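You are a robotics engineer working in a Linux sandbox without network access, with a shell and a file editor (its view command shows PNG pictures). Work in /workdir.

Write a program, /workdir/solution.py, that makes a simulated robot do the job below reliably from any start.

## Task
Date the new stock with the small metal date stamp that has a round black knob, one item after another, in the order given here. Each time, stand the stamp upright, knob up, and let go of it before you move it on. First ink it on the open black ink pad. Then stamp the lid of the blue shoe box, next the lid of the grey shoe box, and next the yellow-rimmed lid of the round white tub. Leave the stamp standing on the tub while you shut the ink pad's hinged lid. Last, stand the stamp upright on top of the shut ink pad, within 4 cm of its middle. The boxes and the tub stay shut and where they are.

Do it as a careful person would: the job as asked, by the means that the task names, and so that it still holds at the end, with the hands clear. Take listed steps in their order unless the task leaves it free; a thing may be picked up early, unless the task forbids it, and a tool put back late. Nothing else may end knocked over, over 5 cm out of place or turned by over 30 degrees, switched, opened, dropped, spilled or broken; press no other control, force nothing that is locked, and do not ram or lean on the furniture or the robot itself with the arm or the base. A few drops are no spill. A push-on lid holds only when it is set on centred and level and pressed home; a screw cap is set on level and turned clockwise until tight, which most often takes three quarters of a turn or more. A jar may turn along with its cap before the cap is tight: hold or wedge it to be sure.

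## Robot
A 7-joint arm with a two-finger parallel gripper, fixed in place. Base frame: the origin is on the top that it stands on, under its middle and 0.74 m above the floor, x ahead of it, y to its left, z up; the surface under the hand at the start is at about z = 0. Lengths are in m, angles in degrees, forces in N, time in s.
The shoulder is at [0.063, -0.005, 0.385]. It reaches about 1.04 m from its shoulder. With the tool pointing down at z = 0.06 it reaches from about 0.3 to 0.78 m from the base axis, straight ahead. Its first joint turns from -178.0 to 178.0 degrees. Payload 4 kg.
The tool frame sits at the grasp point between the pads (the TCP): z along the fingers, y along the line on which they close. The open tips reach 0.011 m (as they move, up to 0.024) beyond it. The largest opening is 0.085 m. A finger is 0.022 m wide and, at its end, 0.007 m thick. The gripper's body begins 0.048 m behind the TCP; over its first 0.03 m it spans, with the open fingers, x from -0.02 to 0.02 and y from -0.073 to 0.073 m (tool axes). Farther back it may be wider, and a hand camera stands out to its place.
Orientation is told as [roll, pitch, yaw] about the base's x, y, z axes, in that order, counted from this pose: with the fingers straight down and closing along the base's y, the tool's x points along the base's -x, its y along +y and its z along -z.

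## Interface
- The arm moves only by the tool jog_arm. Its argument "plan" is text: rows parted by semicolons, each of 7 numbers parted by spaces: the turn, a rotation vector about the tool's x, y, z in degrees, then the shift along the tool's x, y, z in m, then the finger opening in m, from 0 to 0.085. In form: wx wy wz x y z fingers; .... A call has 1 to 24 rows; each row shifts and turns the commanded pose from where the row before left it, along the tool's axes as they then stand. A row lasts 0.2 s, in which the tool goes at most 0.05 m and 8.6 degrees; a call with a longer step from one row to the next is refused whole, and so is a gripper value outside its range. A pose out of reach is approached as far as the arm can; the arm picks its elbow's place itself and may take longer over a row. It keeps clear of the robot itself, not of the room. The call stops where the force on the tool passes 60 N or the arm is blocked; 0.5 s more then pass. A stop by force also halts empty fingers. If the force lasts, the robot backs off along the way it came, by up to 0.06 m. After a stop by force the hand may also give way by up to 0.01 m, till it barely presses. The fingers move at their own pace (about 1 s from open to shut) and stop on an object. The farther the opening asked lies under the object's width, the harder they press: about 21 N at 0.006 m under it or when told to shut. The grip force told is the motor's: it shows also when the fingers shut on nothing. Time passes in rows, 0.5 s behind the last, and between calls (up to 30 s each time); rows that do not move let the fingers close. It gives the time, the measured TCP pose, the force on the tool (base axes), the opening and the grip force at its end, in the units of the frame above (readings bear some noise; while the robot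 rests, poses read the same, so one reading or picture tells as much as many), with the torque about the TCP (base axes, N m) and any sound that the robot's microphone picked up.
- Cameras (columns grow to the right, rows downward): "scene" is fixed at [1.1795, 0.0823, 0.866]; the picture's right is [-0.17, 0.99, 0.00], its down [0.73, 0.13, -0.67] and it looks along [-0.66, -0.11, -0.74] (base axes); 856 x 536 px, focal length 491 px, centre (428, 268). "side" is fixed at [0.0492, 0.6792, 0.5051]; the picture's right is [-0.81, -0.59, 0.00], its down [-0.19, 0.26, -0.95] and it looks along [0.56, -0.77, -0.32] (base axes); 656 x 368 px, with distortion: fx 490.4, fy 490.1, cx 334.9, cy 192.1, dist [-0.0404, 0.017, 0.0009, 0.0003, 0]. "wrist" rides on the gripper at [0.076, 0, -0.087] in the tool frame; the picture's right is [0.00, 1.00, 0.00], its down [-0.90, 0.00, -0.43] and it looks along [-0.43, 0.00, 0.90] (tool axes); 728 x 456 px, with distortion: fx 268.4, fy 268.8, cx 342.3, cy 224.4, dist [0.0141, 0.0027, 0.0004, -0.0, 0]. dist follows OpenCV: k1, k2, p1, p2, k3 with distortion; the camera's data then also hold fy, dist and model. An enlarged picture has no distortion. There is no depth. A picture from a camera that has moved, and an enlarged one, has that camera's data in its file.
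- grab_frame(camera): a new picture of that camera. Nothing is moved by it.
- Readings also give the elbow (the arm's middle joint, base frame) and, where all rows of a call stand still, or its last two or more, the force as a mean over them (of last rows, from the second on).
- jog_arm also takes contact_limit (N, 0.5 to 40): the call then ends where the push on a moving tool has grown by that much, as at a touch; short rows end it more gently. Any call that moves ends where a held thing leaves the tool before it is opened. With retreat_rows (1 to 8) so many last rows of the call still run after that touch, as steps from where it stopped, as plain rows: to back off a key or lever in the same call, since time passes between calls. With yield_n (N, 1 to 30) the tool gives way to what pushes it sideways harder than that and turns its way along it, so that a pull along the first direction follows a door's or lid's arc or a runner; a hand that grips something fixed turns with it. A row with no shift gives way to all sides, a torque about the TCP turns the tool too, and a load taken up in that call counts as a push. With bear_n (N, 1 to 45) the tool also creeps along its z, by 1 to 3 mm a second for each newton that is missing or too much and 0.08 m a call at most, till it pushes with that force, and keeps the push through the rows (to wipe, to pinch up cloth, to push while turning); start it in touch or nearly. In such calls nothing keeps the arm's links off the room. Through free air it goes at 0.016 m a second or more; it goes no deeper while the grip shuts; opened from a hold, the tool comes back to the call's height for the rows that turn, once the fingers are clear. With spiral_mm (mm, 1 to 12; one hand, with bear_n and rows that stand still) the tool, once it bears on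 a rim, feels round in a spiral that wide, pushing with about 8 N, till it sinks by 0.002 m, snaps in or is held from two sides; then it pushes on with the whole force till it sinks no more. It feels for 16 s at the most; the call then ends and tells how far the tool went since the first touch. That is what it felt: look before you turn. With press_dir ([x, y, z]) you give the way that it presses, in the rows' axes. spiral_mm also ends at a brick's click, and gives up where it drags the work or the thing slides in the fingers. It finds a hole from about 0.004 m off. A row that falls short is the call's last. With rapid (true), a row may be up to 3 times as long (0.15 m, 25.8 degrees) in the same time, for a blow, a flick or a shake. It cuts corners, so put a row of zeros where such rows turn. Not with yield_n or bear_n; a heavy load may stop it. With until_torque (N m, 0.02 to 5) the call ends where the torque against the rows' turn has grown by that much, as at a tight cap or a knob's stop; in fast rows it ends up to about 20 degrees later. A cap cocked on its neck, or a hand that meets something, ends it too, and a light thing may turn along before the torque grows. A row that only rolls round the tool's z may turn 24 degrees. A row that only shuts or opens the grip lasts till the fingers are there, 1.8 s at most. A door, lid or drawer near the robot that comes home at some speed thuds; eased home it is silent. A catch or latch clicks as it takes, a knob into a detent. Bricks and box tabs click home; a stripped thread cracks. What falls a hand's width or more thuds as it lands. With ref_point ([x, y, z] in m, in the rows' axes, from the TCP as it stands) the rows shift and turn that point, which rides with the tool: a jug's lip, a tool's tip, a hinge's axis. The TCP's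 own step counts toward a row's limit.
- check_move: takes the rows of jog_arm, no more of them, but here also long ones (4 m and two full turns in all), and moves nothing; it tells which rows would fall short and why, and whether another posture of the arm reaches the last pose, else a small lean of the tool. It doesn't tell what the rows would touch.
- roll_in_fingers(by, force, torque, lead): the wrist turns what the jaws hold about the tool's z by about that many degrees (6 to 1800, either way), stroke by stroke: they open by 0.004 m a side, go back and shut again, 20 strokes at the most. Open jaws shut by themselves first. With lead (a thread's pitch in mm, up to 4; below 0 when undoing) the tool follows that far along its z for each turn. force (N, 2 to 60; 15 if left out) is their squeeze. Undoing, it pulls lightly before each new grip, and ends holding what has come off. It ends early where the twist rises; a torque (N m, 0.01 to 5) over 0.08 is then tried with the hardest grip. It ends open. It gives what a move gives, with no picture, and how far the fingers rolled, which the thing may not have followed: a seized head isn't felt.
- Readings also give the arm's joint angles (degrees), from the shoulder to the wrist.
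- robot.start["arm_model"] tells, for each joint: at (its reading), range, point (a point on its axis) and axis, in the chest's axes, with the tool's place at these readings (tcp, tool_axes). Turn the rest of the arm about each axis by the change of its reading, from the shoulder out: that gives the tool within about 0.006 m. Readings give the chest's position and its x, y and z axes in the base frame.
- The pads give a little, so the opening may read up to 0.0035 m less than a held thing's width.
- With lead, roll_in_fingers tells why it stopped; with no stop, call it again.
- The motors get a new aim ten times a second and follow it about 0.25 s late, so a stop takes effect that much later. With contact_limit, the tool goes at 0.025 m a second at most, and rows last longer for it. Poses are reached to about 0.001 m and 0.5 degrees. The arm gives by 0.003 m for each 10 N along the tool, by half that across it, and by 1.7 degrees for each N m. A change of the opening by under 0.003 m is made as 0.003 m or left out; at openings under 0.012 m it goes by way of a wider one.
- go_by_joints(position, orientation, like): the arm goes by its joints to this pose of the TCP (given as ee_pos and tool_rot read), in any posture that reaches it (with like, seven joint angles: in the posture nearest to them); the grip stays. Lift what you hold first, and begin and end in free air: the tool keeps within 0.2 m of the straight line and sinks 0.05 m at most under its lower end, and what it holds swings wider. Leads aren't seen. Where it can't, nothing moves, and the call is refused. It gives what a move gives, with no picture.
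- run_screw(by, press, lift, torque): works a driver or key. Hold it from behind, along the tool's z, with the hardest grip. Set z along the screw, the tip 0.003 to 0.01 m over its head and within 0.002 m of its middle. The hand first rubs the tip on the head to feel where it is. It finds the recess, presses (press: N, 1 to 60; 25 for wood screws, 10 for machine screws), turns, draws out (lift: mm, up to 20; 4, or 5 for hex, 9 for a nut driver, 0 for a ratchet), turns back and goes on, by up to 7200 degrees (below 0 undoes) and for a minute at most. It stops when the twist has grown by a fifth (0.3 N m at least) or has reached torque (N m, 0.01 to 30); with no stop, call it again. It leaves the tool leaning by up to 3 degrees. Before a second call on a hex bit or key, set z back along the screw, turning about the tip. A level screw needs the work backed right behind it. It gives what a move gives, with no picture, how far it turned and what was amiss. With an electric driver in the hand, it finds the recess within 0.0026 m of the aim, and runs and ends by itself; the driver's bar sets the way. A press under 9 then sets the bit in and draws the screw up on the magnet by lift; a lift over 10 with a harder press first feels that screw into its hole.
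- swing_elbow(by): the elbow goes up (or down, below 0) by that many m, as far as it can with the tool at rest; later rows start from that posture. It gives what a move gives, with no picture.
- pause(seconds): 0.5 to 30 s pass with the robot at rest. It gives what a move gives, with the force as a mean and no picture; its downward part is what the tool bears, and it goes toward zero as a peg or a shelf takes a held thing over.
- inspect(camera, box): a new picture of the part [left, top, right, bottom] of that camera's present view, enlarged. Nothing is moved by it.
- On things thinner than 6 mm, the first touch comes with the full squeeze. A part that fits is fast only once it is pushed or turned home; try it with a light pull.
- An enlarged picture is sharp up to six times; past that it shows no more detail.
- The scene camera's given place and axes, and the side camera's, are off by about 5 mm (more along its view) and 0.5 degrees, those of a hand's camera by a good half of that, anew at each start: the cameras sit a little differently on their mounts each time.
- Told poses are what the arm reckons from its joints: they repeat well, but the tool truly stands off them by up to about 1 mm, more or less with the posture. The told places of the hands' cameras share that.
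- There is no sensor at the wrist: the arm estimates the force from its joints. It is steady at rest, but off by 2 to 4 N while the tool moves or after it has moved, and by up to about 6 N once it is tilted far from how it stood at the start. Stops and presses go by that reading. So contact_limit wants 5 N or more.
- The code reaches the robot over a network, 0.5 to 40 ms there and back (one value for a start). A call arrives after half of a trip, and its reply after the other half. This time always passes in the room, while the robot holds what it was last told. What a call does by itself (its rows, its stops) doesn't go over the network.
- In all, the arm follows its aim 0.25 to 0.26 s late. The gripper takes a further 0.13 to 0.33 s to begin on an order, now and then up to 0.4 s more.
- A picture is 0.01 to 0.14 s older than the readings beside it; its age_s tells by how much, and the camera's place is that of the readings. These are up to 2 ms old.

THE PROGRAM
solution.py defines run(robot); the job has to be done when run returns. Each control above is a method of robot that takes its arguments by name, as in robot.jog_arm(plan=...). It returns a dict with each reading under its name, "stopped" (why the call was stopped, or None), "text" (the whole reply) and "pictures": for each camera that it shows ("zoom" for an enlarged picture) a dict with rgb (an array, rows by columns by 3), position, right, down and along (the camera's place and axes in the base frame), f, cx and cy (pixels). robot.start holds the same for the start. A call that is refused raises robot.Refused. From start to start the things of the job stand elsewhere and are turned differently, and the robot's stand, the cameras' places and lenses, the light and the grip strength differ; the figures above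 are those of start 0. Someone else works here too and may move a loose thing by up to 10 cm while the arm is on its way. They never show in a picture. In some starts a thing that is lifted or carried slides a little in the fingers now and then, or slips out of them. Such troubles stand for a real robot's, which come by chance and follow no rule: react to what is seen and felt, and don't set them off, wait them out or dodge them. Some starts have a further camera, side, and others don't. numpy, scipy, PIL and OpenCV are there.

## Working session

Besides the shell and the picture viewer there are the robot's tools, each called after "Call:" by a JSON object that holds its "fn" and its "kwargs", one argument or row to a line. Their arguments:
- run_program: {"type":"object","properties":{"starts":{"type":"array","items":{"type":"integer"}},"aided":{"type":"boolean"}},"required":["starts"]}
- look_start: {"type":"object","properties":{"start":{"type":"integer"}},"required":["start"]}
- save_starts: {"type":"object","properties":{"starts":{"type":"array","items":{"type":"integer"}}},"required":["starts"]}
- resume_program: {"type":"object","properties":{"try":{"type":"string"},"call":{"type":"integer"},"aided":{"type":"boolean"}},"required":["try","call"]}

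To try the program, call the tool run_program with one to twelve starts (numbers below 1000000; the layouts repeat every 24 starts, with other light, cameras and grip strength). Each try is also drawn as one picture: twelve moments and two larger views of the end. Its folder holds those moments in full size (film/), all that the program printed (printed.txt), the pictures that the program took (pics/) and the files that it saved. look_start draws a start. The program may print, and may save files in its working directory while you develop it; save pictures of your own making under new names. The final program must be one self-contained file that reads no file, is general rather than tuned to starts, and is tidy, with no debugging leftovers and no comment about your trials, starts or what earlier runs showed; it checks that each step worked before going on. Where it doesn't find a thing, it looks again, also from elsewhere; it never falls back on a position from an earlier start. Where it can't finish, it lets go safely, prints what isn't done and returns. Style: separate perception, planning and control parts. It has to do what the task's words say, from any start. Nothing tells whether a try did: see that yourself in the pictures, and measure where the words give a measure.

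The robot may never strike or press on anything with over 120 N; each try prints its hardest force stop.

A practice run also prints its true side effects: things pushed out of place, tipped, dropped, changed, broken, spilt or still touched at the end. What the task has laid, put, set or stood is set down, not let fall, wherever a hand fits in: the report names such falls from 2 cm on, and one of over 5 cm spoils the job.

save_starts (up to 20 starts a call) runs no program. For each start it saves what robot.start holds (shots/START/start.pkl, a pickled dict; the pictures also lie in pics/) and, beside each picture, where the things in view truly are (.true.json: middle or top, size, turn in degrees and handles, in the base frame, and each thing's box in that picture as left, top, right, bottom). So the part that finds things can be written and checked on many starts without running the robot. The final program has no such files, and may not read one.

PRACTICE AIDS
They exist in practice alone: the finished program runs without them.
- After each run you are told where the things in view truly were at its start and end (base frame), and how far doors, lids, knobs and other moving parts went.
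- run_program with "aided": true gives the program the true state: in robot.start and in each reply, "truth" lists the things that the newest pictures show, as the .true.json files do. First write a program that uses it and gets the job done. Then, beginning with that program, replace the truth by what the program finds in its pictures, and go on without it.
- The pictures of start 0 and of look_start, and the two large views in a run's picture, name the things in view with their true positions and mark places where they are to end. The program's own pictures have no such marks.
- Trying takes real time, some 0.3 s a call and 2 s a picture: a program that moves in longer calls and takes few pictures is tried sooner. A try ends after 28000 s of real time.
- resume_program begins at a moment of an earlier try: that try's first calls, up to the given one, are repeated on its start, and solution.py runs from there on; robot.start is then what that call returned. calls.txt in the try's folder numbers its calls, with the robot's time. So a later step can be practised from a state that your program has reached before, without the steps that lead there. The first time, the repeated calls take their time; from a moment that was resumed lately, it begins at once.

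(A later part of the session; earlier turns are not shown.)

```bash
cd /workdir; cat src/3_planning.py
```

```text
# ======================================================================================
# Planning
# ======================================================================================

WIDE_OPEN = 0.085
READY_OPENING = 0.052
KNOB_OPENING = 2 * KNOB_RADIUS
LOOK_DISTANCE = 0.10
HOVER_HEIGHT = 0.02
CARRY_GAP = 0.025
LID_PUSH_RADIUS = 0.055
FOLDED_ELBOW = 122.0
EASY_RADIUS = 0.55
HEADINGS = np.arange(-150.0, 151.0, 10.0)
LEANS = np.arange(-60.0, 81.0, 5.0)


def sampled(waypoints, stride, swing=7.0):
    """Poses along the straight legs between the waypoints, without the first waypoint."""
    poses = []
    for start, end in zip(waypoints, waypoints[1:]):
        change = end - start
        count = max(np.linalg.norm(change[:3]) / stride, np.linalg.norm(change[3:]) / swing)
        poses.extend(np.linspace(start, end, int(np.ceil(count - 0.01)) + 1)[1:])
    return np.array(poses or waypoints[-1:])


def clearance(hands, points, solids):
    """For each of the hand's frames, how far points that ride on it stay from table and solids."""
    axes = hands.axes.transpose(0, 2, 1)
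    placed = hands.origin[:, None] + points @ axes
    spine = hands.origin[:, None] + np.linspace(0.03, -0.3, 6)[:, None] * axes[:, None, 2]
    gap = placed[..., 2].min(axis=1)
    for solid in solids:
        close = solid.distance(spine).min(axis=1) < 0.15
        gap[close] = np.minimum(gap[close], solid.distance(placed[close]).min(axis=1))
    return gap


def crowding(gap, least, ample):
    """The cost of a clearance: none when it is ample, endless under the least allowed."""
    return np.where(gap < least, np.inf, 4.0 * np.maximum(1.0 - gap / ample, 0.0) ** 2)


def cheapest(costs, poses, count=8):
    """The indices of the cheapest poses, leaving out those much like a cheaper one."""
    scaled, chosen = poses * [200.0, 200.0, 200.0, 1.0, 1.0], []
    for index in np.argsort(costs):
        if len(chosen) == count or not np.isfinite(costs[index]):
            break
        if all(np.abs(scaled[index] - scaled[other]).max() > 14.0 for other in chosen):
            chosen.append(index)
    return chosen


def best_poses(costs, poses, count=8):
    poses = poses.reshape(-1, 5)
    return poses[cheapest(costs.ravel(), poses, count)]


def flipped(postures):
    """The same poses with the wrist the other way round."""
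    return wrapped(postures * [1, 1, 1, 1, 1, -1, 1] + [0, 0, 0, 0, 180, 0, 180])


def steps_between(first, last, stride):
    """Postures from one to another, without the first; the last joint takes longer strides."""
    count = np.ceil(np.abs((last - first) * [1, 1, 1, 1, 1, 1, 0.5]).max() / stride)
    return np.linspace(first, last, max(int(count), 1) + 1)[1:]


class Kinematics:
    """The arm with its elbow up, in the upright plane through shoulder and wrist."""

    def __init__(self, start):
        model = start["arm_model"]
        joints = np.array(model["point"])
        self.shoulder = start["chest position"] + np.array([*joints[0, :2], joints[1, 2]])
        self.upper_arm = np.linalg.norm(joints[3] - joints[1])
        self.forearm = np.linalg.norm(joints[5] - joints[3])
        self.hand = np.linalg.norm(model["tcp"] - joints[5])
        self.low, self.high = np.array(model["range"]).T

    def bearing(self, points):
        return direction_of(points[..., :3] - self.shoulder)

    def swing(self, poses):
        """How far each pose's heading is turned from straight out."""
        return poses[..., 3] - self.bearing(poses)

    def postures(self, poses):
        """The joint angles for each pose, with the wrist the way round that twists it least."""
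        reach = backed_off(poses, self.hand)[..., :3] - self.shoulder
        upper, fore = self.upper_arm, self.forearm
        cos_elbow = ((reach ** 2).sum(axis=-1) - upper ** 2 - fore ** 2) / (2 * upper * fore)
        elbow = np.arccos(np.clip(cos_elbow, -1.0, 1.0))
        pitch = (np.arctan2(np.linalg.norm(reach[:, :2], axis=-1), reach[:, 2])
                 - np.arctan2(fore * np.sin(elbow), upper + fore * np.cos(elbow)))
        swing, pitch, elbow = direction_of(reach), np.degrees(pitch), np.degrees(elbow)
        forearm = turned("z", swing) @ turned("y", pitch + elbow)
        rest = forearm.transpose(0, 2, 1) @ hand_axes(poses) @ turned("z", 180.0)
        twist = -direction_of(rest[:, :, 2])
        bend = np.degrees(np.arccos(np.clip(rest[:, 2, 2], -1.0, 1.0)))
        roll = -np.degrees(np.arctan2(rest[:, 2, 1], -rest[:, 2, 0]))
        angles = np.stack([swing, pitch, 0 * swing, elbow, twist, bend, roll], axis=-1)
        return np.where((np.abs(twist) + np.abs(roll) > 200.0)[:, None], flipped(angles), angles)

    def both_postures(self, pose):
        posture = self.postures(pose[None])[0]
        return posture, flipped(posture)

    def forward(self, postures):
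        """The elbow, the wrist and the hand's frame for each posture."""
        swing, pitch, _, elbow, twist, bend, roll = postures.T
        upper_arm = turned("z", swing) @ turned("y", pitch)
        forearm = upper_arm @ turned("y", elbow)
        axes = forearm @ turned("z", -twist) @ turned("y", bend) @ turned("z", 180.0 - roll)
        elbows = self.shoulder + self.upper_arm * upper_arm[..., 2]
        wrists = elbows + self.forearm * forearm[..., 2]
        return elbows, wrists, Thing(wrists + self.hand * axes[..., 2], axes)

    def strain(self, postures):
        """The cost of each posture: it grows near the joints' ends and is endless past them."""
        room, elbow = np.minimum(postures - self.low, self.high - postures), postures[:, 3]
        least = np.array([5.0, 5.0, 0.0, 2.0, 10.0, 4.0, 10.0])
        ample = np.array([20.0, 20.0, 1.0, 10.0, 80.0, 20.0, 80.0])
        cost = (2.0 * (np.maximum(1.0 - room / ample, 0.0) ** 2).sum(axis=-1)
                + 4.0 * np.maximum(1.0 - elbow / 45.0, 0.0) ** 2
                + 3.0 * np.maximum((elbow - FOLDED_ELBOW) / 8.0, 0.0) ** 2)
        return np.where((room < least).any(axis=-1) | (elbow < 12.0), np.inf, cost)


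@dataclass(frozen=True)
class Grip:
    """How the hand holds the stamp: the stamp in the tool frame, and the hand's lean and its
    height over the stamp's lowest point as it took it."""
    stamp: Stamp
    lean: float
    height: float

    @staticmethod
    def at(pose, stamp):
        return Grip(stamp.relative_to(frame_of(pose)), pose[4],
                    pose[2] - stamp.point(STAMP_SKIN)[:, 2].min())

    @property
    def standing_lean(self):
        """The lean at which the stamp is upright; None if there is no such lean."""
        x, y, z = self.stamp.axes[:, 2]
        lean = np.degrees(np.arctan2(x, -z))
        return lean if abs(y) < 0.12 and LEANS[0] - 1 < lean < LEANS[-1] + 1 else None


@dataclass(frozen=True)
class Move:
    """A pose at which the hand acts. A pick may be a drag that ends at another pose; a
    placing is on the target or only a step on the way."""
    pose: np.ndarray
    drag_to: np.ndarray = None
    on_target: bool = False


@dataclass(frozen=True)
class Route:
    """A way to a goal: straight up, by the joints from one posture to another, straight down."""
    up: np.ndarray
    first: np.ndarray
    last: np.ndarray
    goal: np.ndarray


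class Planner:
    """Chooses hand poses and ways between them among the things, as last seen."""

    def __init__(self, kinematics, things, room):
        self.kinematics, self.things, self.room = kinematics, things, room
        self.table_points = []
        self.mishaps = []
        self.skins = {}
        for opening in (0.0, KNOB_OPENING, READY_OPENING, WIDE_OPEN):
            parts = hand_parts(opening)
            self.skins[opening] = skin_of(parts[:2], 0.02), skin_of(parts[2:], 0.03)

    def note_table(self):
        """Where the things stand, there is table; stopovers are kept to that area."""
        self.table_points += [thing.point(corner) for thing in self.things.values()
                              for corner in corners(thing.solids()[0].low, thing.solids()[0].high)]

    def besides(self, kind):
        return [thing for other, thing in self.things.items() if other is not kind]

    def solids(self, left_out=None):
        return [Solid(np.zeros(3), np.eye(3), *ROBOT_STAND), *solids_of(self.besides(left_out))]

    # ---- what a pose costs

    def arm_room(self, postures):
        """How far the arm stays from tall things in each posture."""
        elbows, wrists, hands = self.kinematics.forward(postures)
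        camera = hands.origin + hands.axes @ (HAND_CAMERA * [0.7, 0.0, 1.0])
        points = np.vstack([np.linspace(elbows, wrists, 4), np.linspace(wrists, hands.origin, 4),
                            [camera, 0.6 * elbows + 0.4 * self.kinematics.shoulder]])
        return self.room.distance(points).min(axis=0)

    def arm_cost(self, postures):
        return self.kinematics.strain(postures) + 3 * crowding(self.arm_room(postures), 0.04, 0.13)

    def cost(self, poses, opening, solids, least=0.005):
        """Strain, nearness to things, and likeness to poses at which something went wrong."""
        cost = self.arm_cost(self.kinematics.postures(poses))
        for mishap in self.mishaps:
            cost += 3.0 * (np.abs(poses - mishap) < [0.05, 0.05, 0.05, 18.0, 12.0]).all(axis=1)
        fingers, rest = self.skins[opening]
        for points, limits in ((fingers, (least - 0.003, 0.012)), (rest, (least, 0.035))):
            usable = np.isfinite(cost)
            cost[usable] += crowding(clearance(frame_of(poses[usable]), points, solids), *limits)
        return cost

    def station_cost(self, poses, opening=READY_OPENING):
        """The cost of taking or leaving the stamp at each pose, with the ways in and out."""
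        flat, solids = poses.reshape(-1, 5), self.solids(Stamp)
        cost = (self.cost(flat, opening, solids) + (self.kinematics.swing(flat) / 150.0) ** 2
                + (flat[:, 4] / np.where(flat[:, 4] > 0, 60.0, 40.0)) ** 2)
        for others in (backed_off(flat, 0.04), backed_off(flat, LOOK_DISTANCE),
                       shifted(flat, 0.04 * UP)):
            usable = np.isfinite(cost)
            cost[usable] += 0.2 * self.cost(others[usable], opening, solids)
        return cost.reshape(poses.shape[:-1])

    def sees(self, poses, thing):
        """Whether nothing stands between the hand's camera and a thing."""
        eyes = poses[..., :3] + hand_axes(poses) @ HAND_CAMERA
        line = np.linspace(middle_of(thing), eyes, 30)[2:]
        return gaps(line, self.solids(type(thing))).min(axis=0) > 0.006

    def around(self, point, leans, headings=None):
        """Hand poses at a point, for every lean (rows) and heading (columns)."""
        bearing = self.kinematics.bearing(point)
        swings = HEADINGS if headings is None else wrapped(headings - bearing)
        lean, heading = np.meshgrid(leans, bearing + swings, indexing="ij")
        return np.dstack([np.broadcast_to(point, (*lean.shape, 3)), heading, lean])

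    # ---- where to look from

    def home(self, bearing):
        """A pose high over the table from which the hand's camera sees much of it."""
        place = self.kinematics.shoulder + turned("z", bearing) @ [0.42, 0.0, 0.0]
        return np.r_[place[:2], 0.38, bearing, 20.0]

    def viewpoints(self, thing, distance, count):
        """Poses from which the hand's camera sees a thing from about a distance."""
        poses = np.tile(self.around(middle_of(thing), np.arange(-20.0, 61.0, 10.0)), (3, 1, 1, 1))
        extra = np.array([0.0, 0.06, 0.12])[:, None, None]
        axes = hand_axes(poses)
        sight = axes @ turned("y", -15.0) @ UP
        poses[..., :3] -= (distance + extra)[..., None] * sight + axes @ HAND_CAMERA
        cost = self.cost(poses.reshape(-1, 5), WIDE_OPEN, self.solids(), 0.035)
        cost = (cost.reshape(poses.shape[:-1]) + 12.0 * extra + 6.0 * (1.0 + sight[..., 2])
                + np.abs(HEADINGS) / 100.0 + 10.0 * ~self.sees(poses, thing))
        poses = poses.reshape(-1, 5)
        return poses[cheapest(cost.ravel(), poses * [0.0, 0.0, 0.0, 0.25, 0.5], count)]

    def lookouts(self, place, grip):
        """Poses short of a placing from which the target shows past the fingers and the stamp."""
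        lean, slope = np.radians(place[4]), np.tan(np.radians(21.0))
        lifts = np.arange(0.04, 0.17, 0.02)
        drops = lifts + grip.height
        backs = ((HAND_CAMERA[0] + slope * HAND_CAMERA[2]
                  + drops * (np.sin(lean) - slope * np.cos(lean)))
                 / (np.cos(lean) + slope * np.sin(lean))).clip(0.0)
        ahead = turned("z", place[3])[:, 0]
        poses = shifted(np.tile(place, (len(lifts), 1)),
                        lifts[:, None] * UP - backs[:, None] * ahead)
        cost = self.cost(poses, KNOB_OPENING, self.solids(), CARRY_GAP) + 30.0 * lifts
        load = grip.stamp.point(STAMP_SKIN)
        cost[clearance(frame_of(poses), load, self.solids()) < CARRY_GAP] = np.inf
        return [*best_poses(cost, poses, 2), shifted(place, HOVER_HEIGHT * UP)]

    # ---- where to put the stamp

    def spots_on(self, target):
        """(cost, point) pairs on a target: its middle, and a little nearer and farther."""
        middle = target.origin + target.top * UP
        outward = unit((middle - self.kinematics.shoulder) * [1.0, 1.0, 0.0])
        shares = (0.0, -0.5, -1.0, 0.5, 1.0) if isinstance(target, Box) else (0.0, -1.0)
        return [(2.0 * abs(share), middle + share * target.leeway * outward) for share in shares]

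    def free_spots(self, point):
        """(cost, point) pairs on open table, the nearer to a point the better."""
        spots = grid_points(*(np.arange(*span, 0.02) for span in WORKSPACE), 0.0).reshape(-1, 3)
        spots = spots[depth_within(self.table_points, spots) > 0.03]
        gap = np.min([solid.distance(spots) for solid in self.solids(Stamp)], axis=0)
        cost = (3.0 * crowding(gap, 0.05, 0.16) + 4.0 * level_distance(spots, point)
                + 10.0 * np.abs(level_distance(spots, self.kinematics.shoulder) - EASY_RADIUS))
        return [(cost[index], spots[index])
                for index in cheapest(cost, np.pad(spots, ((0, 0), (0, 2))), 5)]

    def standings(self, grip, spots):
        """The poses in which a grip stands the stamp on the spots, and their costs."""
        if grip.standing_lean is None or not spots:
            return np.array([np.inf]), np.zeros((1, 5))
        poses = np.vstack([self.around(point, [grip.standing_lean]) for _, point in spots])
        poses[..., :3] -= hand_axes(poses) @ grip.stamp.origin
        cost = self.station_cost(poses) + np.array([[extra] for extra, _ in spots])
        return cost.ravel(), poses.reshape(-1, 5)

    def righting_cost(self, knobs, directions):
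        """What it would cost to take lying stamps by the knob so that they can be stood up."""
        bearing = self.kinematics.bearing(knobs)
        return np.min([self.station_cost(np.column_stack(
            [knobs + 0.013 * UP, bearing + wrapped(directions + flip - bearing),
             np.full(len(knobs), lean)])) for flip, lean in ((180.0, 45.0), (0.0, -35.0))], axis=0)

    def layings(self, grip, point):
        """The poses in which a grip lays the stamp down again, better to take, and their costs."""
        spots = self.free_spots(point) + [
            spot for box in self.things.values()
            if isinstance(box, Box) and level_under(point, [box]) for spot in self.spots_on(box)]
        if not spots:
            return np.array([np.inf]), np.zeros((1, 5))
        poses = np.vstack([self.around(spot + grip.height * UP, [grip.lean])[0]
                           for _, spot in spots])
        axes = hand_axes(poses)
        cost = (self.station_cost(poses) + np.repeat([extra for extra, _ in spots], len(HEADINGS))
                + self.righting_cost(poses[:, :3] + axes @ grip.stamp.knob,
                                     direction_of(axes @ grip.stamp.axes[:, 2])))
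        cost[clearance(frame_of(shifted(poses, 0.008 * UP)), grip.stamp.point(STAMP_SKIN),
                       self.solids(Stamp)) < 0.005] = np.inf
        return cost, poses

    def placings(self, grip, kind, hand):
        """Where to put the held stamp: on the target, else stood or laid at a stopover."""
        def in_order(cost, poses, on_target=False):
            turn = np.abs(self.kinematics.swing(poses) - self.kinematics.swing(hand)) / 300.0
            return [Move(pose, on_target=on_target) for pose in best_poses(cost + turn, poses, 5)]

        if kind is not None:
            yield from in_order(*self.standings(grip, self.spots_on(self.things[kind])), True)
        yield from in_order(*self.standings(grip, self.free_spots(hand[:3])))
        yield from in_order(*self.layings(grip, hand[:3]))

    # ---- how to take the stamp

    def knob_poses(self, leans, headings, hand):
        """Poses that take the knob, by lean (rows) and heading (columns), and their costs."""
        stamp = self.things[Stamp]
        poses = self.around(stamp.knob, leans, headings)
        rise = 0.013 * np.sin(np.radians(min(stamp.tilt, 90.0)))
        poses[..., :3] += rise * unit(UP - hand_axes(poses)[..., 2])
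        cost = (self.station_cost(poses) + np.abs(poses[..., 3:] - hand[3:]).sum(axis=-1) / 300.0
                + 3.0 * ~self.sees(backed_off(poses, LOOK_DISTANCE), stamp))
        body = stamp.solids()[0]
        shut = clearance(frame_of(poses.reshape(-1, 5)), np.vstack(self.skins[KNOB_OPENING]),
                         [*self.solids(Stamp), body])
        return np.where(shut.reshape(cost.shape) < 0.002, np.inf, cost), poses

    def picks_to_stand(self, spots, hand):
        """Picks after which the stamp can be stood on one of the spots."""
        stamp = self.things[Stamp]
        if stamp.upright:
            cost, poses = self.knob_poses(LEANS, None, hand)
            across = np.sin(np.radians(poses[..., 3] - direction_of(stamp.axes[:, 0])))
            cost += across ** 2
        else:
            headings = direction_of(stamp.axes[:, 2]) + np.array([0.0, 180.0])
            cost, poses = self.knob_poses(LEANS, headings, hand)
            cost, poses = cost.reshape(-1, 1), poses.reshape(-1, 1, 5)
        swing = self.kinematics.swing
        for row in np.flatnonzero(np.isfinite(cost).any(axis=1)):
            place_cost, places = self.standings(Grip.at(poses[row, 0], stamp), spots)
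            turn = np.abs(swing(poses[row])[:, None] - swing(places)) / 300.0
            cost[row] += (place_cost + turn).min(axis=1)
        return [Move(pose) for pose in best_poses(cost, poses)]

    def picks_to_lay(self, hand):
        """Picks, also askew, after which a lying stamp can be laid down better."""
        stamp = self.things[Stamp]
        skews = np.tile(np.arange(-45.0, 46.0, 15.0), 2)
        headings = direction_of(stamp.axes[:, 2]) + skews + np.repeat([0.0, 180.0], len(skews) // 2)
        cost, poses = self.knob_poses(LEANS[::2], headings, hand)
        cost, poses = (cost + (skews / 20.0) ** 2).ravel(), poses.reshape(-1, 5)
        chosen = cheapest(cost, poses, 6)
        totals = [cost[index] + self.layings(Grip.at(poses[index], stamp), stamp.knob)[0].min()
                  for index in chosen]
        return [Move(pose) for pose in best_poses(np.array(totals), poses[chosen])]

    def drags(self):
        """Ways to press the shut fingertips on the lying stamp's body and slide it into the open."""
        stamp = self.things[Stamp]
        offsets = np.array(list(itertools.product([0.0, -0.012, 0.012], [0.0], [0.0, -0.008, 0.008])))
        presses = stamp.point(offsets + np.mean(STAMP_BODY, axis=0))
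        presses[:, 2] = stamp.point(corners(*STAMP_BODY))[:, 2].max()
        poses = np.array([self.around(press, np.arange(0.0, 46.0, 15.0)) for press in presses])
        tips = np.sign(poses[..., 4:]) * [-0.011, 0.0, 0.0] + finger_reach(0.0) * UP
        poses[..., :3] -= (hand_axes(poses) @ tips[..., None])[..., 0]
        cost = self.station_cost(poses, 0.0) + 80.0 * np.linalg.norm(offsets, axis=1)[:, None, None]

        lengths = np.arange(0.02, 0.25, 0.02)
        turns = turned("z", np.arange(0, 360, 15)) @ self.things[GreyBox].axes[:, 0]
        shifts = lengths[:, None, None] * turns
        worth = self.worth_of_shifts(shifts) - 8.0 * lengths[:, None]
        moves = []
        for pose in best_poses(cost, poses):
            ends = shifted(np.tile(pose, (*shifts.shape[:2], 1)), shifts)
            end_cost = self.cost(ends.reshape(-1, 5), 0.0, self.solids(Stamp)).reshape(worth.shape)
            gain = worth - 0.3 * np.maximum.accumulate(end_cost)
            best = np.unravel_index(gain.argmax(), gain.shape)
            if np.isfinite(gain[best]) and lengths[best[0]] > 0.03:
                moves.append((gain[best], Move(pose, drag_to=ends[best])))
        return [move for _, move in ranked(moves)]

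    def worth_of_shifts(self, shifts):
        """How good it would be to have slid the stamp by each shift, given by length (rows) and
        direction (columns); minus infinity where something is in the way or support ends."""
        stamp, others = self.things[Stamp], self.besides(Stamp)
        skin = stamp.point(STAMP_SKIN)
        body = stamp.point(np.mean(STAMP_BODY, axis=0))
        level = level_under(body, others)
        walls = solids_of([thing for thing in others if not level_under(body, [thing])])
        gap, gap_now = (np.min([wall.distance(points).min(axis=-1) for wall in walls], axis=0)
                        for points in (skin + shifts[..., None, :], skin))
        supported = (np.all([level_under(body + shifts + step, others) == level
                             for step in level_shifts(0.02, 0.02)], axis=0) if level
                     else depth_within(self.table_points, body + shifts)
                     > min(depth_within(self.table_points, body) - 0.005, 0.03))
        possible = np.minimum.accumulate(supported & (gap > min(gap_now, 0.005) - 0.003))
        knobs = (stamp.knob + shifts).reshape(-1, 3)
        righting = self.righting_cost(knobs, direction_of(stamp.axes[:, 2])).reshape(gap.shape)
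        radius = level_distance(body + shifts, self.kinematics.shoulder)
        worth = (150.0 * gap.clip(max=0.08) - 0.3 * righting.clip(max=20.0)
                 - 40.0 * (np.abs(radius - 0.52) - 0.16).clip(0.0))
        return np.where(possible, worth, -np.inf)

    def picks(self, kind, hand):
        """Ways to go about the stamp, the most direct first."""
        stamp = self.things[Stamp]
        yield from self.picks_to_stand(self.spots_on(self.things[kind]), hand)
        yield from self.picks_to_stand(self.free_spots(stamp.knob), hand)
        if not stamp.upright:
            yield from self.picks_to_lay(hand)
            yield from self.drags()

    # ---- the lid, and ways between poses

    def lid_sweeps(self, hand):
        """Paths on which the shut fingertips push the pad's lid down, the best first."""
        pad = self.things[Pad]
        angles = np.linspace(pad.lid_angle, 7.0, int(pad.lid_angle / 7.0) + 2)
        lids = [replace(pad, lid_angle=angle).lid() for angle in angles]
        touches = np.array([lid.point([0.0, -LID_PUSH_RADIUS, LID_THICKNESS]) for lid in lids])
        normals = np.array([lid.axes[:, 2] for lid in lids])
        stances = self.around(pad.origin, np.arange(-10.0, 61.0, 10.0)).reshape(-1, 5)
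        axes = hand_axes(stances)
        tips = corners((-0.010, -0.007, 0.020), (0.010, 0.007, finger_reach(0.0)))
        tips = tips @ axes.transpose(0, 2, 1)
        middle = tips.mean(axis=1, keepdims=True)
        depth = ((middle - tips) @ normals.T).max(axis=1)
        paths = np.repeat(stances[:, None], len(angles), axis=1)
        paths[..., :3] = touches + depth[..., None] * normals - middle
        behind = shifted(paths[:, 0], 0.025 * np.r_[normals[0, :2], max(normals[0, 2], 0.0)])
        above = shifted(behind, 0.07 * UP)

        skin = np.vstack(self.skins[0.0])
        costs = [self.cost(above, READY_OPENING, self.solids(), 0.012),
                 self.cost(behind, 0.0, self.solids(), 0.008)]
        for poses, angle in zip(paths.transpose(1, 0, 2)[::3], angles[::3]):
            lid = replace(pad, lid_angle=angle).solids()
            gap = clearance(frame_of(poses), skin[skin[:, 2] < -0.012], lid)
            costs.append(self.cost(poses, 0.0, self.solids(Pad), 0.008)
                         + crowding(gap, 0.0, 0.015))
        across = np.sin(np.radians(stances[:, 3] - direction_of(pad.axes[:, 0])))
        hooked = (axes[..., 2] @ pad.axes[:, 1]).clip(0.0)
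        cost = (np.max(costs, axis=0) + np.abs(stances[:, 4]) / 30.0 + 0.3 * across ** 2
                + 2.0 * hooked + np.abs(stances[:, 3:] - hand[3:]).sum(axis=1) / 300.0)
        return [np.vstack([above[index], behind[index], paths[index]])
                for index in cheapest(cost, stances)]

    def route(self, start, posture, goal, opening, grip):
        """A low and easy way from a pose, taken in a posture, to another; None if none is clear."""
        kinematics, solids = self.kinematics, self.solids()
        points = np.vstack([*self.skins[KNOB_OPENING], grip.stamp.point(STAMP_SKIN)] if grip
                           else self.skins[opening])
        ends = np.array([start, goal])
        least_gap = min(clearance(frame_of(ends), points, solids).min() - 0.002, CARRY_GAP)
        least_room = min(self.arm_room(kinematics.postures(ends)).min() - 0.01, 0.06)
        best = np.inf, None
        for height in np.arange(ends[:, 2].min(), 0.45, 0.015):
            up, over = (shifted(pose, max(height - pose[2], 0.0) * UP) for pose in ends)
            upright = np.vstack([sampled([start, up], 0.015), sampled([goal, over], 0.015)])
            rise = 15.0 * (up[2] + over[2] - ends[:, 2].sum())
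            if rise > best[0] or clearance(frame_of(upright), points, solids).min() < least_gap:
                break
            first = min(kinematics.both_postures(up), key=lambda one: np.abs(one - posture).sum())
            for last in kinematics.both_postures(over):
                path = np.vstack([first, steps_between(first, last, 2.0)])
                room = self.arm_room(path).min()
                gap = clearance(kinematics.forward(path)[2], points, solids).min()
                cost = (rise + kinematics.strain(last[None])[0] + np.abs(last - first).max() / 100
                        + crowding(gap, CARRY_GAP - 0.003, 0.06) + crowding(room, least_room, 0.13))
                if cost < best[0] and (first[3] > 5.0 or up[2] == start[2]):
                    best = cost, Route(up, first, last, goal)
        return best[1]
```

```bash
cd /workdir; cat src/2b_search.py
```

```text
def ranked(scored):
    return sorted(scored, key=lambda pair: -pair[0])


@dataclass(frozen=True)
class Looks:
    """What marks a kind of thing in a picture."""
    colour: str
    marks: np.ndarray       # points of the thing that show this colour
    patch: float            # the radius of the patch of this colour
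    slack: float            # how far the patch's middle may lie from the marks' middle
    extent: float           # the radius of a picture that shows it all
    grain: float            # how finely edges are compared
    give: tuple             # see refined()


BOX_LOOKS = Looks("blue", grid_points(np.linspace(-0.14, 0.14, 6), [-0.08, -0.05, 0.05, 0.08],
                                      BOX_TOP).reshape(-1, 3),
                  0.09, 0.10, 0.35, 0.005, (0.02, 0.02, 0, 0, 0, 10))
LOOKS = {
    BlueBox: BOX_LOOKS,
    GreyBox: replace(BOX_LOOKS, colour="grey"),
    Tub: Looks("yellow", turned("z", np.arange(0, 360, 20)) @ [0.056, 0.0, TUB_TOP - 0.001],
               0.07, 0.05, 0.14, 0.003, (0.01, 0.01, 0, 0, 0, 0)),
    Pad: Looks("dark", grid_points([-0.04, 0.0, 0.04], [-0.02, 0.02], 0.013).reshape(-1, 3),
               0.03, 0.07, 0.13, 0.0025, (0.01, 0.01, 0, 0, 0, 10, 5)),
    Stamp: Looks("black", np.vstack([np.eye(3), -np.eye(3)]) * 0.009 + KNOB_HEIGHT * UP,
                 0.011, 0.035, 0.085, 0.0016, (0.01, 0.01, 0, 0, 0, 15))}

WORKSPACE = ((-0.5, 1.3), (-1.1, 1.1))
OPEN_LID = 105.0
DOUBTFUL, LIKELY, SURE = 0.25, 0.40, 0.52


def stances(tilts, rolls):
    """The stamp's axes for each tilt, roll about its stem and direction of its knob."""
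    directions = turned("z", np.arange(0, 360, 18))
    return np.vstack([directions @ turned("x", tilt) @ turned("z", roll)
                      for tilt, roll in zip(tilts, rolls)])


STANDING = turned("z", np.arange(0, 180, 22.5))
AT_REST = np.vstack([STANDING, stances([88.0, 90.0], [0.0, 90.0])])
PROPPED = stances(*zip(*itertools.product([25, 45, 62, 76, 102, 116, 135], [0, 60, 90, 120])))


def middle_of(thing):
    return thing.point(LOOKS[type(thing)].marks.mean(axis=0))


def overlap(thing, view, others):
    """How nearly a thing's silhouette is the patch where a view does not show the table."""
    line = np.arange(-0.16, 0.16, 0.004)
    points = thing.origin + grid_points(line, line, 0.0).reshape(-1, 3)
    eye = view.camera.position
    covered = hidden_by(meshes_of(thing), eye, points)
    around = ndimage.binary_dilation(covered.reshape(len(line), -1), iterations=7).ravel()
    points, covered = points[around], covered[around]
    seen = view.shows(points) & ~hidden_by(others, eye, points)
    found = ~lookup(view.colours["red"], view.project(points))
    return (seen & found & covered).sum() / ((seen & (found | covered)).sum() + 1.0)


def confidence(thing, view, others):
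    """How well a view bears a thing out by its edges and its colour (0 to 1)."""
    looks = LOOKS[type(thing)]
    edges = Outline(view, meshes_of(thing), others).scores(np.zeros((1, 3)), looks.grain / 2)[0]
    if isinstance(thing, Pad):
        return float(edges * np.interp(overlap(thing, view, others), [0.45, 0.93], [0.1, 1.0]))
    marks = thing.point(looks.marks)
    seen = view.shows(marks) & ~hidden_by(others, view.camera.position, marks)
    coloured = lookup(view.colours[looks.colour], view.project(marks)) & seen
    return float(edges * min(1.0, 0.1 + (coloured.sum() + 0.5) / (seen.sum() + 1.0)))


def best_fits(guesses, view, radius, others, keep=4, give=None):
    """Slide each guess about within a radius and refine the best: (confidence, thing) pairs."""
    fits, placed = [], []
    for guess in guesses:
        grain = LOOKS[type(guess)].grain
        shifts = level_shifts(radius, 1.5 * grain)
        scores = (Outline(view, meshes_of(guess), others).scores(shifts, grain)
                  - 0.02 * np.linalg.norm(shifts, axis=1) / radius)
        placed.append((scores.max(), replace(guess, origin=guess.origin + shifts[scores.argmax()])))
    for _, thing in ranked(placed)[:keep]:
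        looks = LOOKS[type(thing)]
        thing = refined(thing, view, give or looks.give, others, looks.grain)
        fits.append((confidence(thing, view, others), thing))
    return ranked(fits)


def patches(view, looks, height, allowed, count):
    """Places on a level plane where a patch of the colour stands out from its surroundings."""
    cell = min(looks.patch / 2.5, 0.012)
    points = grid_points(*(np.arange(*span, cell) for span in WORKSPACE), height)
    pixels = view.project(points)
    seen = lookup(view.free, pixels).astype(np.float32)
    coloured = lookup(view.colours[looks.colour], pixels) * seen
    width = int(2 * looks.patch / cell) | 1
    inner, outer = (cv2.blur(coloured, (size, size)) / cv2.blur(seen, (size, size)).clip(0.6)
                    for size in (width, 4 * width + 1))
    contrast = cv2.GaussianBlur(inner - outer, (0, 0), width / 6)
    peaks = (contrast == ndimage.maximum_filter(contrast, width + 2)) & (contrast > 0.08)
    peaks[peaks] = allowed(points[peaks])
    return list(points[peaks][np.argsort(-contrast[peaks])[:count]])


def resting_stamps(eye, sighted, all_axes, things):
    """Stamps with the given axes that rest on something, their knobs seen on one line of sight."""
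    ray = sighted - eye
    heights = np.arange(0.215, 0.0, -0.006)
    knobs = eye + ray * ((heights - eye[2]) / min(ray[2], -1e-3))[:, None]
    solids = [solid for solid in solids_of(things) if solid.distance(knobs).min() < 0.09]
    visible = np.minimum.accumulate(gaps(knobs, solids)) > -0.008
    skins = (STAMP_SKIN - KNOB_HEIGHT * UP) @ all_axes.transpose(0, 2, 1)
    gap = gaps(knobs[:, None, None] + skins, solids).min(axis=-1)
    stamps = []
    for row, column in np.argwhere((gap[:-1] > 0) & (gap[1:] <= 0) & visible[:-1, None]):
        share = gap[row, column] / (gap[row, column] - gap[row + 1, column])
        knob = knobs[row] + share * (knobs[row + 1] - knobs[row])
        stamps.append(Stamp(knob - KNOB_HEIGHT * all_axes[column][:, 2], all_axes[column]))
    return stamps


def guesses_at(seed, like, view, things):
    """The poses in which a thing like this one could make a patch of its colour at the seed."""
    if isinstance(like, Stamp):
        return resting_stamps(view.camera.position, seed, AT_REST, things)
    turns = {Tub: [0.0], Pad: np.arange(0, 360, 15)}.get(type(like), np.arange(0, 180, 12))
    return [replace(like, origin=seed * [1.0, 1.0, 0.0], axes=turned("z", turn)) for turn in turns]


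def search(like, view, things, allowed, count=4, seeds=()):
    """Where a view may show a thing like this one among the others; the likeliest first."""
    looks, others, fits = LOOKS[type(like)], meshes_of(*things), []
    for seed in [*patches(view, looks, looks.marks[:, 2].mean(), allowed, count), *seeds]:
        fits += best_fits(guesses_at(seed, like, view, things), view, looks.slack, others)[:1]
    return ranked(fits)


def with_lid_measured(pad, view, others):
    """The pad with the side of its hinge and the lid angle that a view bears out best."""
    pads = [refined(replace(pad, axes=pad.axes @ turned("z", turn), lid_angle=angle), view,
                    (0.003, 0.003, 0, 0, 0, 2, 8), others, LOOKS[Pad].grain)
            for turn in (0.0, 180.0) for angle in np.arange(0.0, 180.0, 18.0)]
    best = max(pads, key=lambda one: confidence(one, view, others))
    return replace(best, lid_angle=0.0) if best.shut else best


def camera_offset(view, hand, opening):
    """How far the hand's camera sits along the tool's y from its told place. With the right
    offset, the two finger pads show as mirror images of each other."""
    offsets = np.linspace(-0.009, 0.009, 73)
    x, z = np.meshgrid(np.linspace(-0.020, 0.012, 65), np.linspace(-0.018, 0.018, 73))
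    brightness = np.log(cv2.GaussianBlur(view.rgb.sum(axis=2, dtype=np.float32), (0, 0), 0.8) + 60)
    slopes = []
    for side in (-1.0, 1.0):
        y = (side * opening / 2 - offsets)[:, None, None]
        face = hand.point(np.stack(np.broadcast_arrays(x, y, z), axis=-1))
        shown = ndimage.map_coordinates(brightness, view.project(face).T[::-1], order=1).T
        slopes.append(np.tanh(10.0 * np.array(np.gradient(shown, axis=(1, 2)))))
    return float(offsets[(slopes[0] * slopes[1]).sum(axis=(0, 2, 3)).argmax()])


def robot_parts(reading, shoulder):
    """The robot at a reading, as convex parts in the base frame."""
    hand = tool_frame(reading)
    joints = [shoulder * [1.0, 1.0, 0.3], shoulder, reading["elbow"], hand.point(-0.31 * UP)]
    ball = 0.045 * corners((-1.0,) * 3, (1.0,) * 3)
    return ([hand.point(part) for part in hand_parts(reading["opening"])]
            + [np.vstack([ball + start, ball + end]) for start, end in zip(joints, joints[1:])])


def depth_within(outline, points):
    """How deep points lie within the convex hull of others, seen from above."""
    planes = ConvexHull(np.array(outline)[:, :2], qhull_options="QJ").equations
    return -(points[..., :2] @ planes[:, :2].T + planes[:, 2]).max(axis=-1)


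class Room:
    """A map of where the robot has room above the job's things: between them, and where a
    picture has looked through to the bare table. Elsewhere something tall may stand."""
    cell = 0.01

    def __init__(self, shoulder):
        self.shoulder = shoulder
        self.points = grid_points(*(np.arange(*span, self.cell) for span in WORKSPACE), 0.15)
        self.clear = level_distance(self.points, shoulder) < 0.15
        self.distances = np.zeros(self.clear.shape)

    def add(self, view, things):
        low = view.colours["red"].astype(np.uint8)
        view.paint(low, [frame.point(mesh.vertices) for mesh, frame in meshes_of(*things)], 1)
        low = cv2.morphologyEx(low, cv2.MORPH_CLOSE, np.ones((3, 3))) * view.free
        self.clear |= ndimage.binary_erosion(lookup(low, view.project(self.points)))
        clear = self.clear
        if len(things) > 1:
            middles = [self.shoulder, *(thing.origin for thing in things)]
            clear = clear | (depth_within(middles, self.points) > -0.06)
        labels, _ = ndimage.label(ndimage.binary_opening(~clear))
        tall = (np.bincount(labels.ravel()) * self.cell ** 2 > 0.02)[labels] & (labels > 0)
        self.distances = self.cell * (ndimage.distance_transform_edt(~tall)
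                                      - ndimage.distance_transform_edt(tall))

    def distance(self, points):
        """How far points are from the nearest tall thing, seen from above."""
        return lookup(self.distances, (points[..., 1::-1] - self.points[0, 0, 1::-1]) / self.cell)


class Eyes:
    """Takes pictures and keeps what they show: the things, by kind, and the room."""

    def __init__(self, robot, arm):
        self.robot, self.arm = robot, arm
        self.shoulder = arm.kinematics.shoulder
        self.things = {}
        self.room = Room(self.shoulder)
        pictures = robot.start["pictures"]
        self.fixed_cameras = [name for name in pictures if name != "wrist"]
        self.levels = {name: table_level(picture["rgb"]) for name, picture in pictures.items()}
        self.hand_camera = Camera.of(pictures["wrist"])
        self.mount = Thing(self.hand_camera.position, self.hand_camera.axes).relative_to(arm.frame)
        self.offsets = [0.0]
        self.calibrate(pictures["wrist"])
        self.discover([self.view_of(name, picture) for name, picture in pictures.items()])

    def calibrate(self, picture):
        view = View(picture, (), self.levels["wrist"])
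        self.offsets.append(camera_offset(view, self.arm.frame, self.arm.reading["opening"]))

    def view_of(self, name, picture):
        blocking = robot_parts(self.arm.reading, self.shoulder)
        if self.arm.grip:
            held = self.arm.grip.stamp.placed_in(self.arm.frame)
            blocking += [held.point(mesh.vertices) for mesh in STAMP_MESHES]
        shift = np.median(self.offsets) * self.arm.frame.axes[:, 1] * (name == "wrist")
        return View(picture, blocking, self.levels[name], shift)

    def view(self, name):
        picture = self.robot.grab_frame(camera=name)["pictures"][name]
        if name == "wrist" and self.arm.reading["opening"] > 0.08:
            self.calibrate(picture)
        return self.view_of(name, picture)

    def all_views(self):
        return [self.view(name) for name in ["wrist", *self.fixed_cameras]]

    def close_view(self, point, radius):
        """The hand camera's enlarged view of a point's surroundings; None if it looks away."""
        mount = self.mount.placed_in(self.arm.frame)
        camera = replace(self.hand_camera, position=mount.origin, axes=mount.axes)
        box = camera.box_around(point, radius)
        if box is None:
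            return None
        if box[3] - box[1] > 0.8 * camera.size[1]:
            return self.view("wrist")
        return self.view_of("wrist", self.robot.inspect(camera="wrist", box=box)["pictures"]["zoom"])

    def besides(self, kind):
        return [thing for other, thing in self.things.items() if other is not kind]

    def within_reach(self, points):
        return np.abs(level_distance(points, self.shoulder) - 0.66) < 0.5

    def candidates(self, like, views, allowed, count=4):
        """Fits from several views; those that other views agree with come first."""
        things = self.besides(type(like))
        fits = [fit for view in views for fit in search(like, view, things, allowed, count)
                if fit[0] > DOUBTFUL]

        def backing(fit):
            return fit[0] + sum(score - DOUBTFUL for score, other in fits
                                if level_distance(other.origin, fit[1].origin) < 0.04)
        return sorted(fits, key=backing, reverse=True)

    def discover(self, views):
        """Add to the things that are known, the large ones first, and to the map of the room."""
        def in_the_open(points):
            return self.within_reach(points) & (self.room.distance(points) > 0)

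        large = [kind(np.zeros(3)) for kind in (BlueBox, GreyBox, Tub)]
        small = [Pad(np.zeros(3), lid_angle=OPEN_LID), Stamp(np.zeros(3))]
        for group, allowed in ((large, self.within_reach), (small, in_the_open)):
            for like in group:
                if type(like) not in self.things:
                    for score, thing in self.candidates(like, views, allowed)[:1]:
                        if score > LIKELY:
                            self.things[type(thing)] = thing
            for view in views:
                self.room.add(view, list(self.things.values()))

    def review(self, name):
        """Correct the things that a camera shows well: by the hand's camera however little,
        by a fixed one only where they have been moved. Gives the view."""
        view = self.view(name)
        for kind, known in list(self.things.items()):
            others = meshes_of(*self.besides(kind))
            if kind is Stamp or Outline(view, meshes_of(known), others).share_seen() < 0.45:
                continue
            fits = best_fits([known], view, 0.025, others)
            if fits[0][0] < LIKELY:
                fits += search(known, view, self.besides(kind), near(known, 0.15), 2)
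            score, thing = ranked(fits)[0]
            if score > SURE and (name == "wrist"
                                 or level_distance(thing.origin, known.origin) > 0.03):
                self.things[kind] = thing
        return view

    def measure(self, candidate):
        """Fit a thing with the hand's camera where it is thought to be: (confidence, thing)."""
        kind, middle = type(candidate), middle_of(candidate)
        view = self.close_view(middle, LOOKS[kind].extent)
        if view is None:
            return 0.0, candidate
        things = self.besides(kind)
        others = meshes_of(*things)
        score, thing = best_fits([candidate], view, 0.02, others)[0]
        for rival_score, rival in search(candidate, view, things, near(candidate, 0.12), 2,
                                         [middle])[:1]:
            if rival_score > score + 0.06:
                score, thing = rival_score, rival
        if kind is Stamp and DOUBTFUL < score < SURE + 0.1 * (not thing.upright):
            propped = resting_stamps(view.camera.position, thing.knob, PROPPED, things)
            for rival_score, rival in best_fits(propped, view, 0.008, others, 6,
                                                (0.004, 0.004, 0.001, 8, 8, 8))[:1]:
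                if rival_score > score + 0.10:
                    score, thing = rival_score, rival
        return score, thing

    def sight(self, kind):
        """Measure a thing from where the hand is, also if it has been moved; True if it shows."""
        known = self.things[kind]
        fits = [self.measure(known)]
        if fits[0][0] < LIKELY:
            fits += [self.measure(thing) for _, thing in
                     self.candidates(known, [self.view("wrist")], near(known, 0.16))[:2]]
        score, thing = ranked(fits)[0]
        if score > LIKELY:
            self.things[kind] = thing
        return score > LIKELY

    def measure_lid(self):
        pad = self.things[Pad]
        view = self.close_view(pad.origin, LOOKS[Pad].extent)
        if view is not None:
            self.things[Pad] = with_lid_measured(pad, view, meshes_of(*self.besides(Pad)))


def near(thing, radius):
    """A test for points within a radius of a thing, seen from above."""
    return lambda points: level_distance(points, middle_of(thing)) < radius
```

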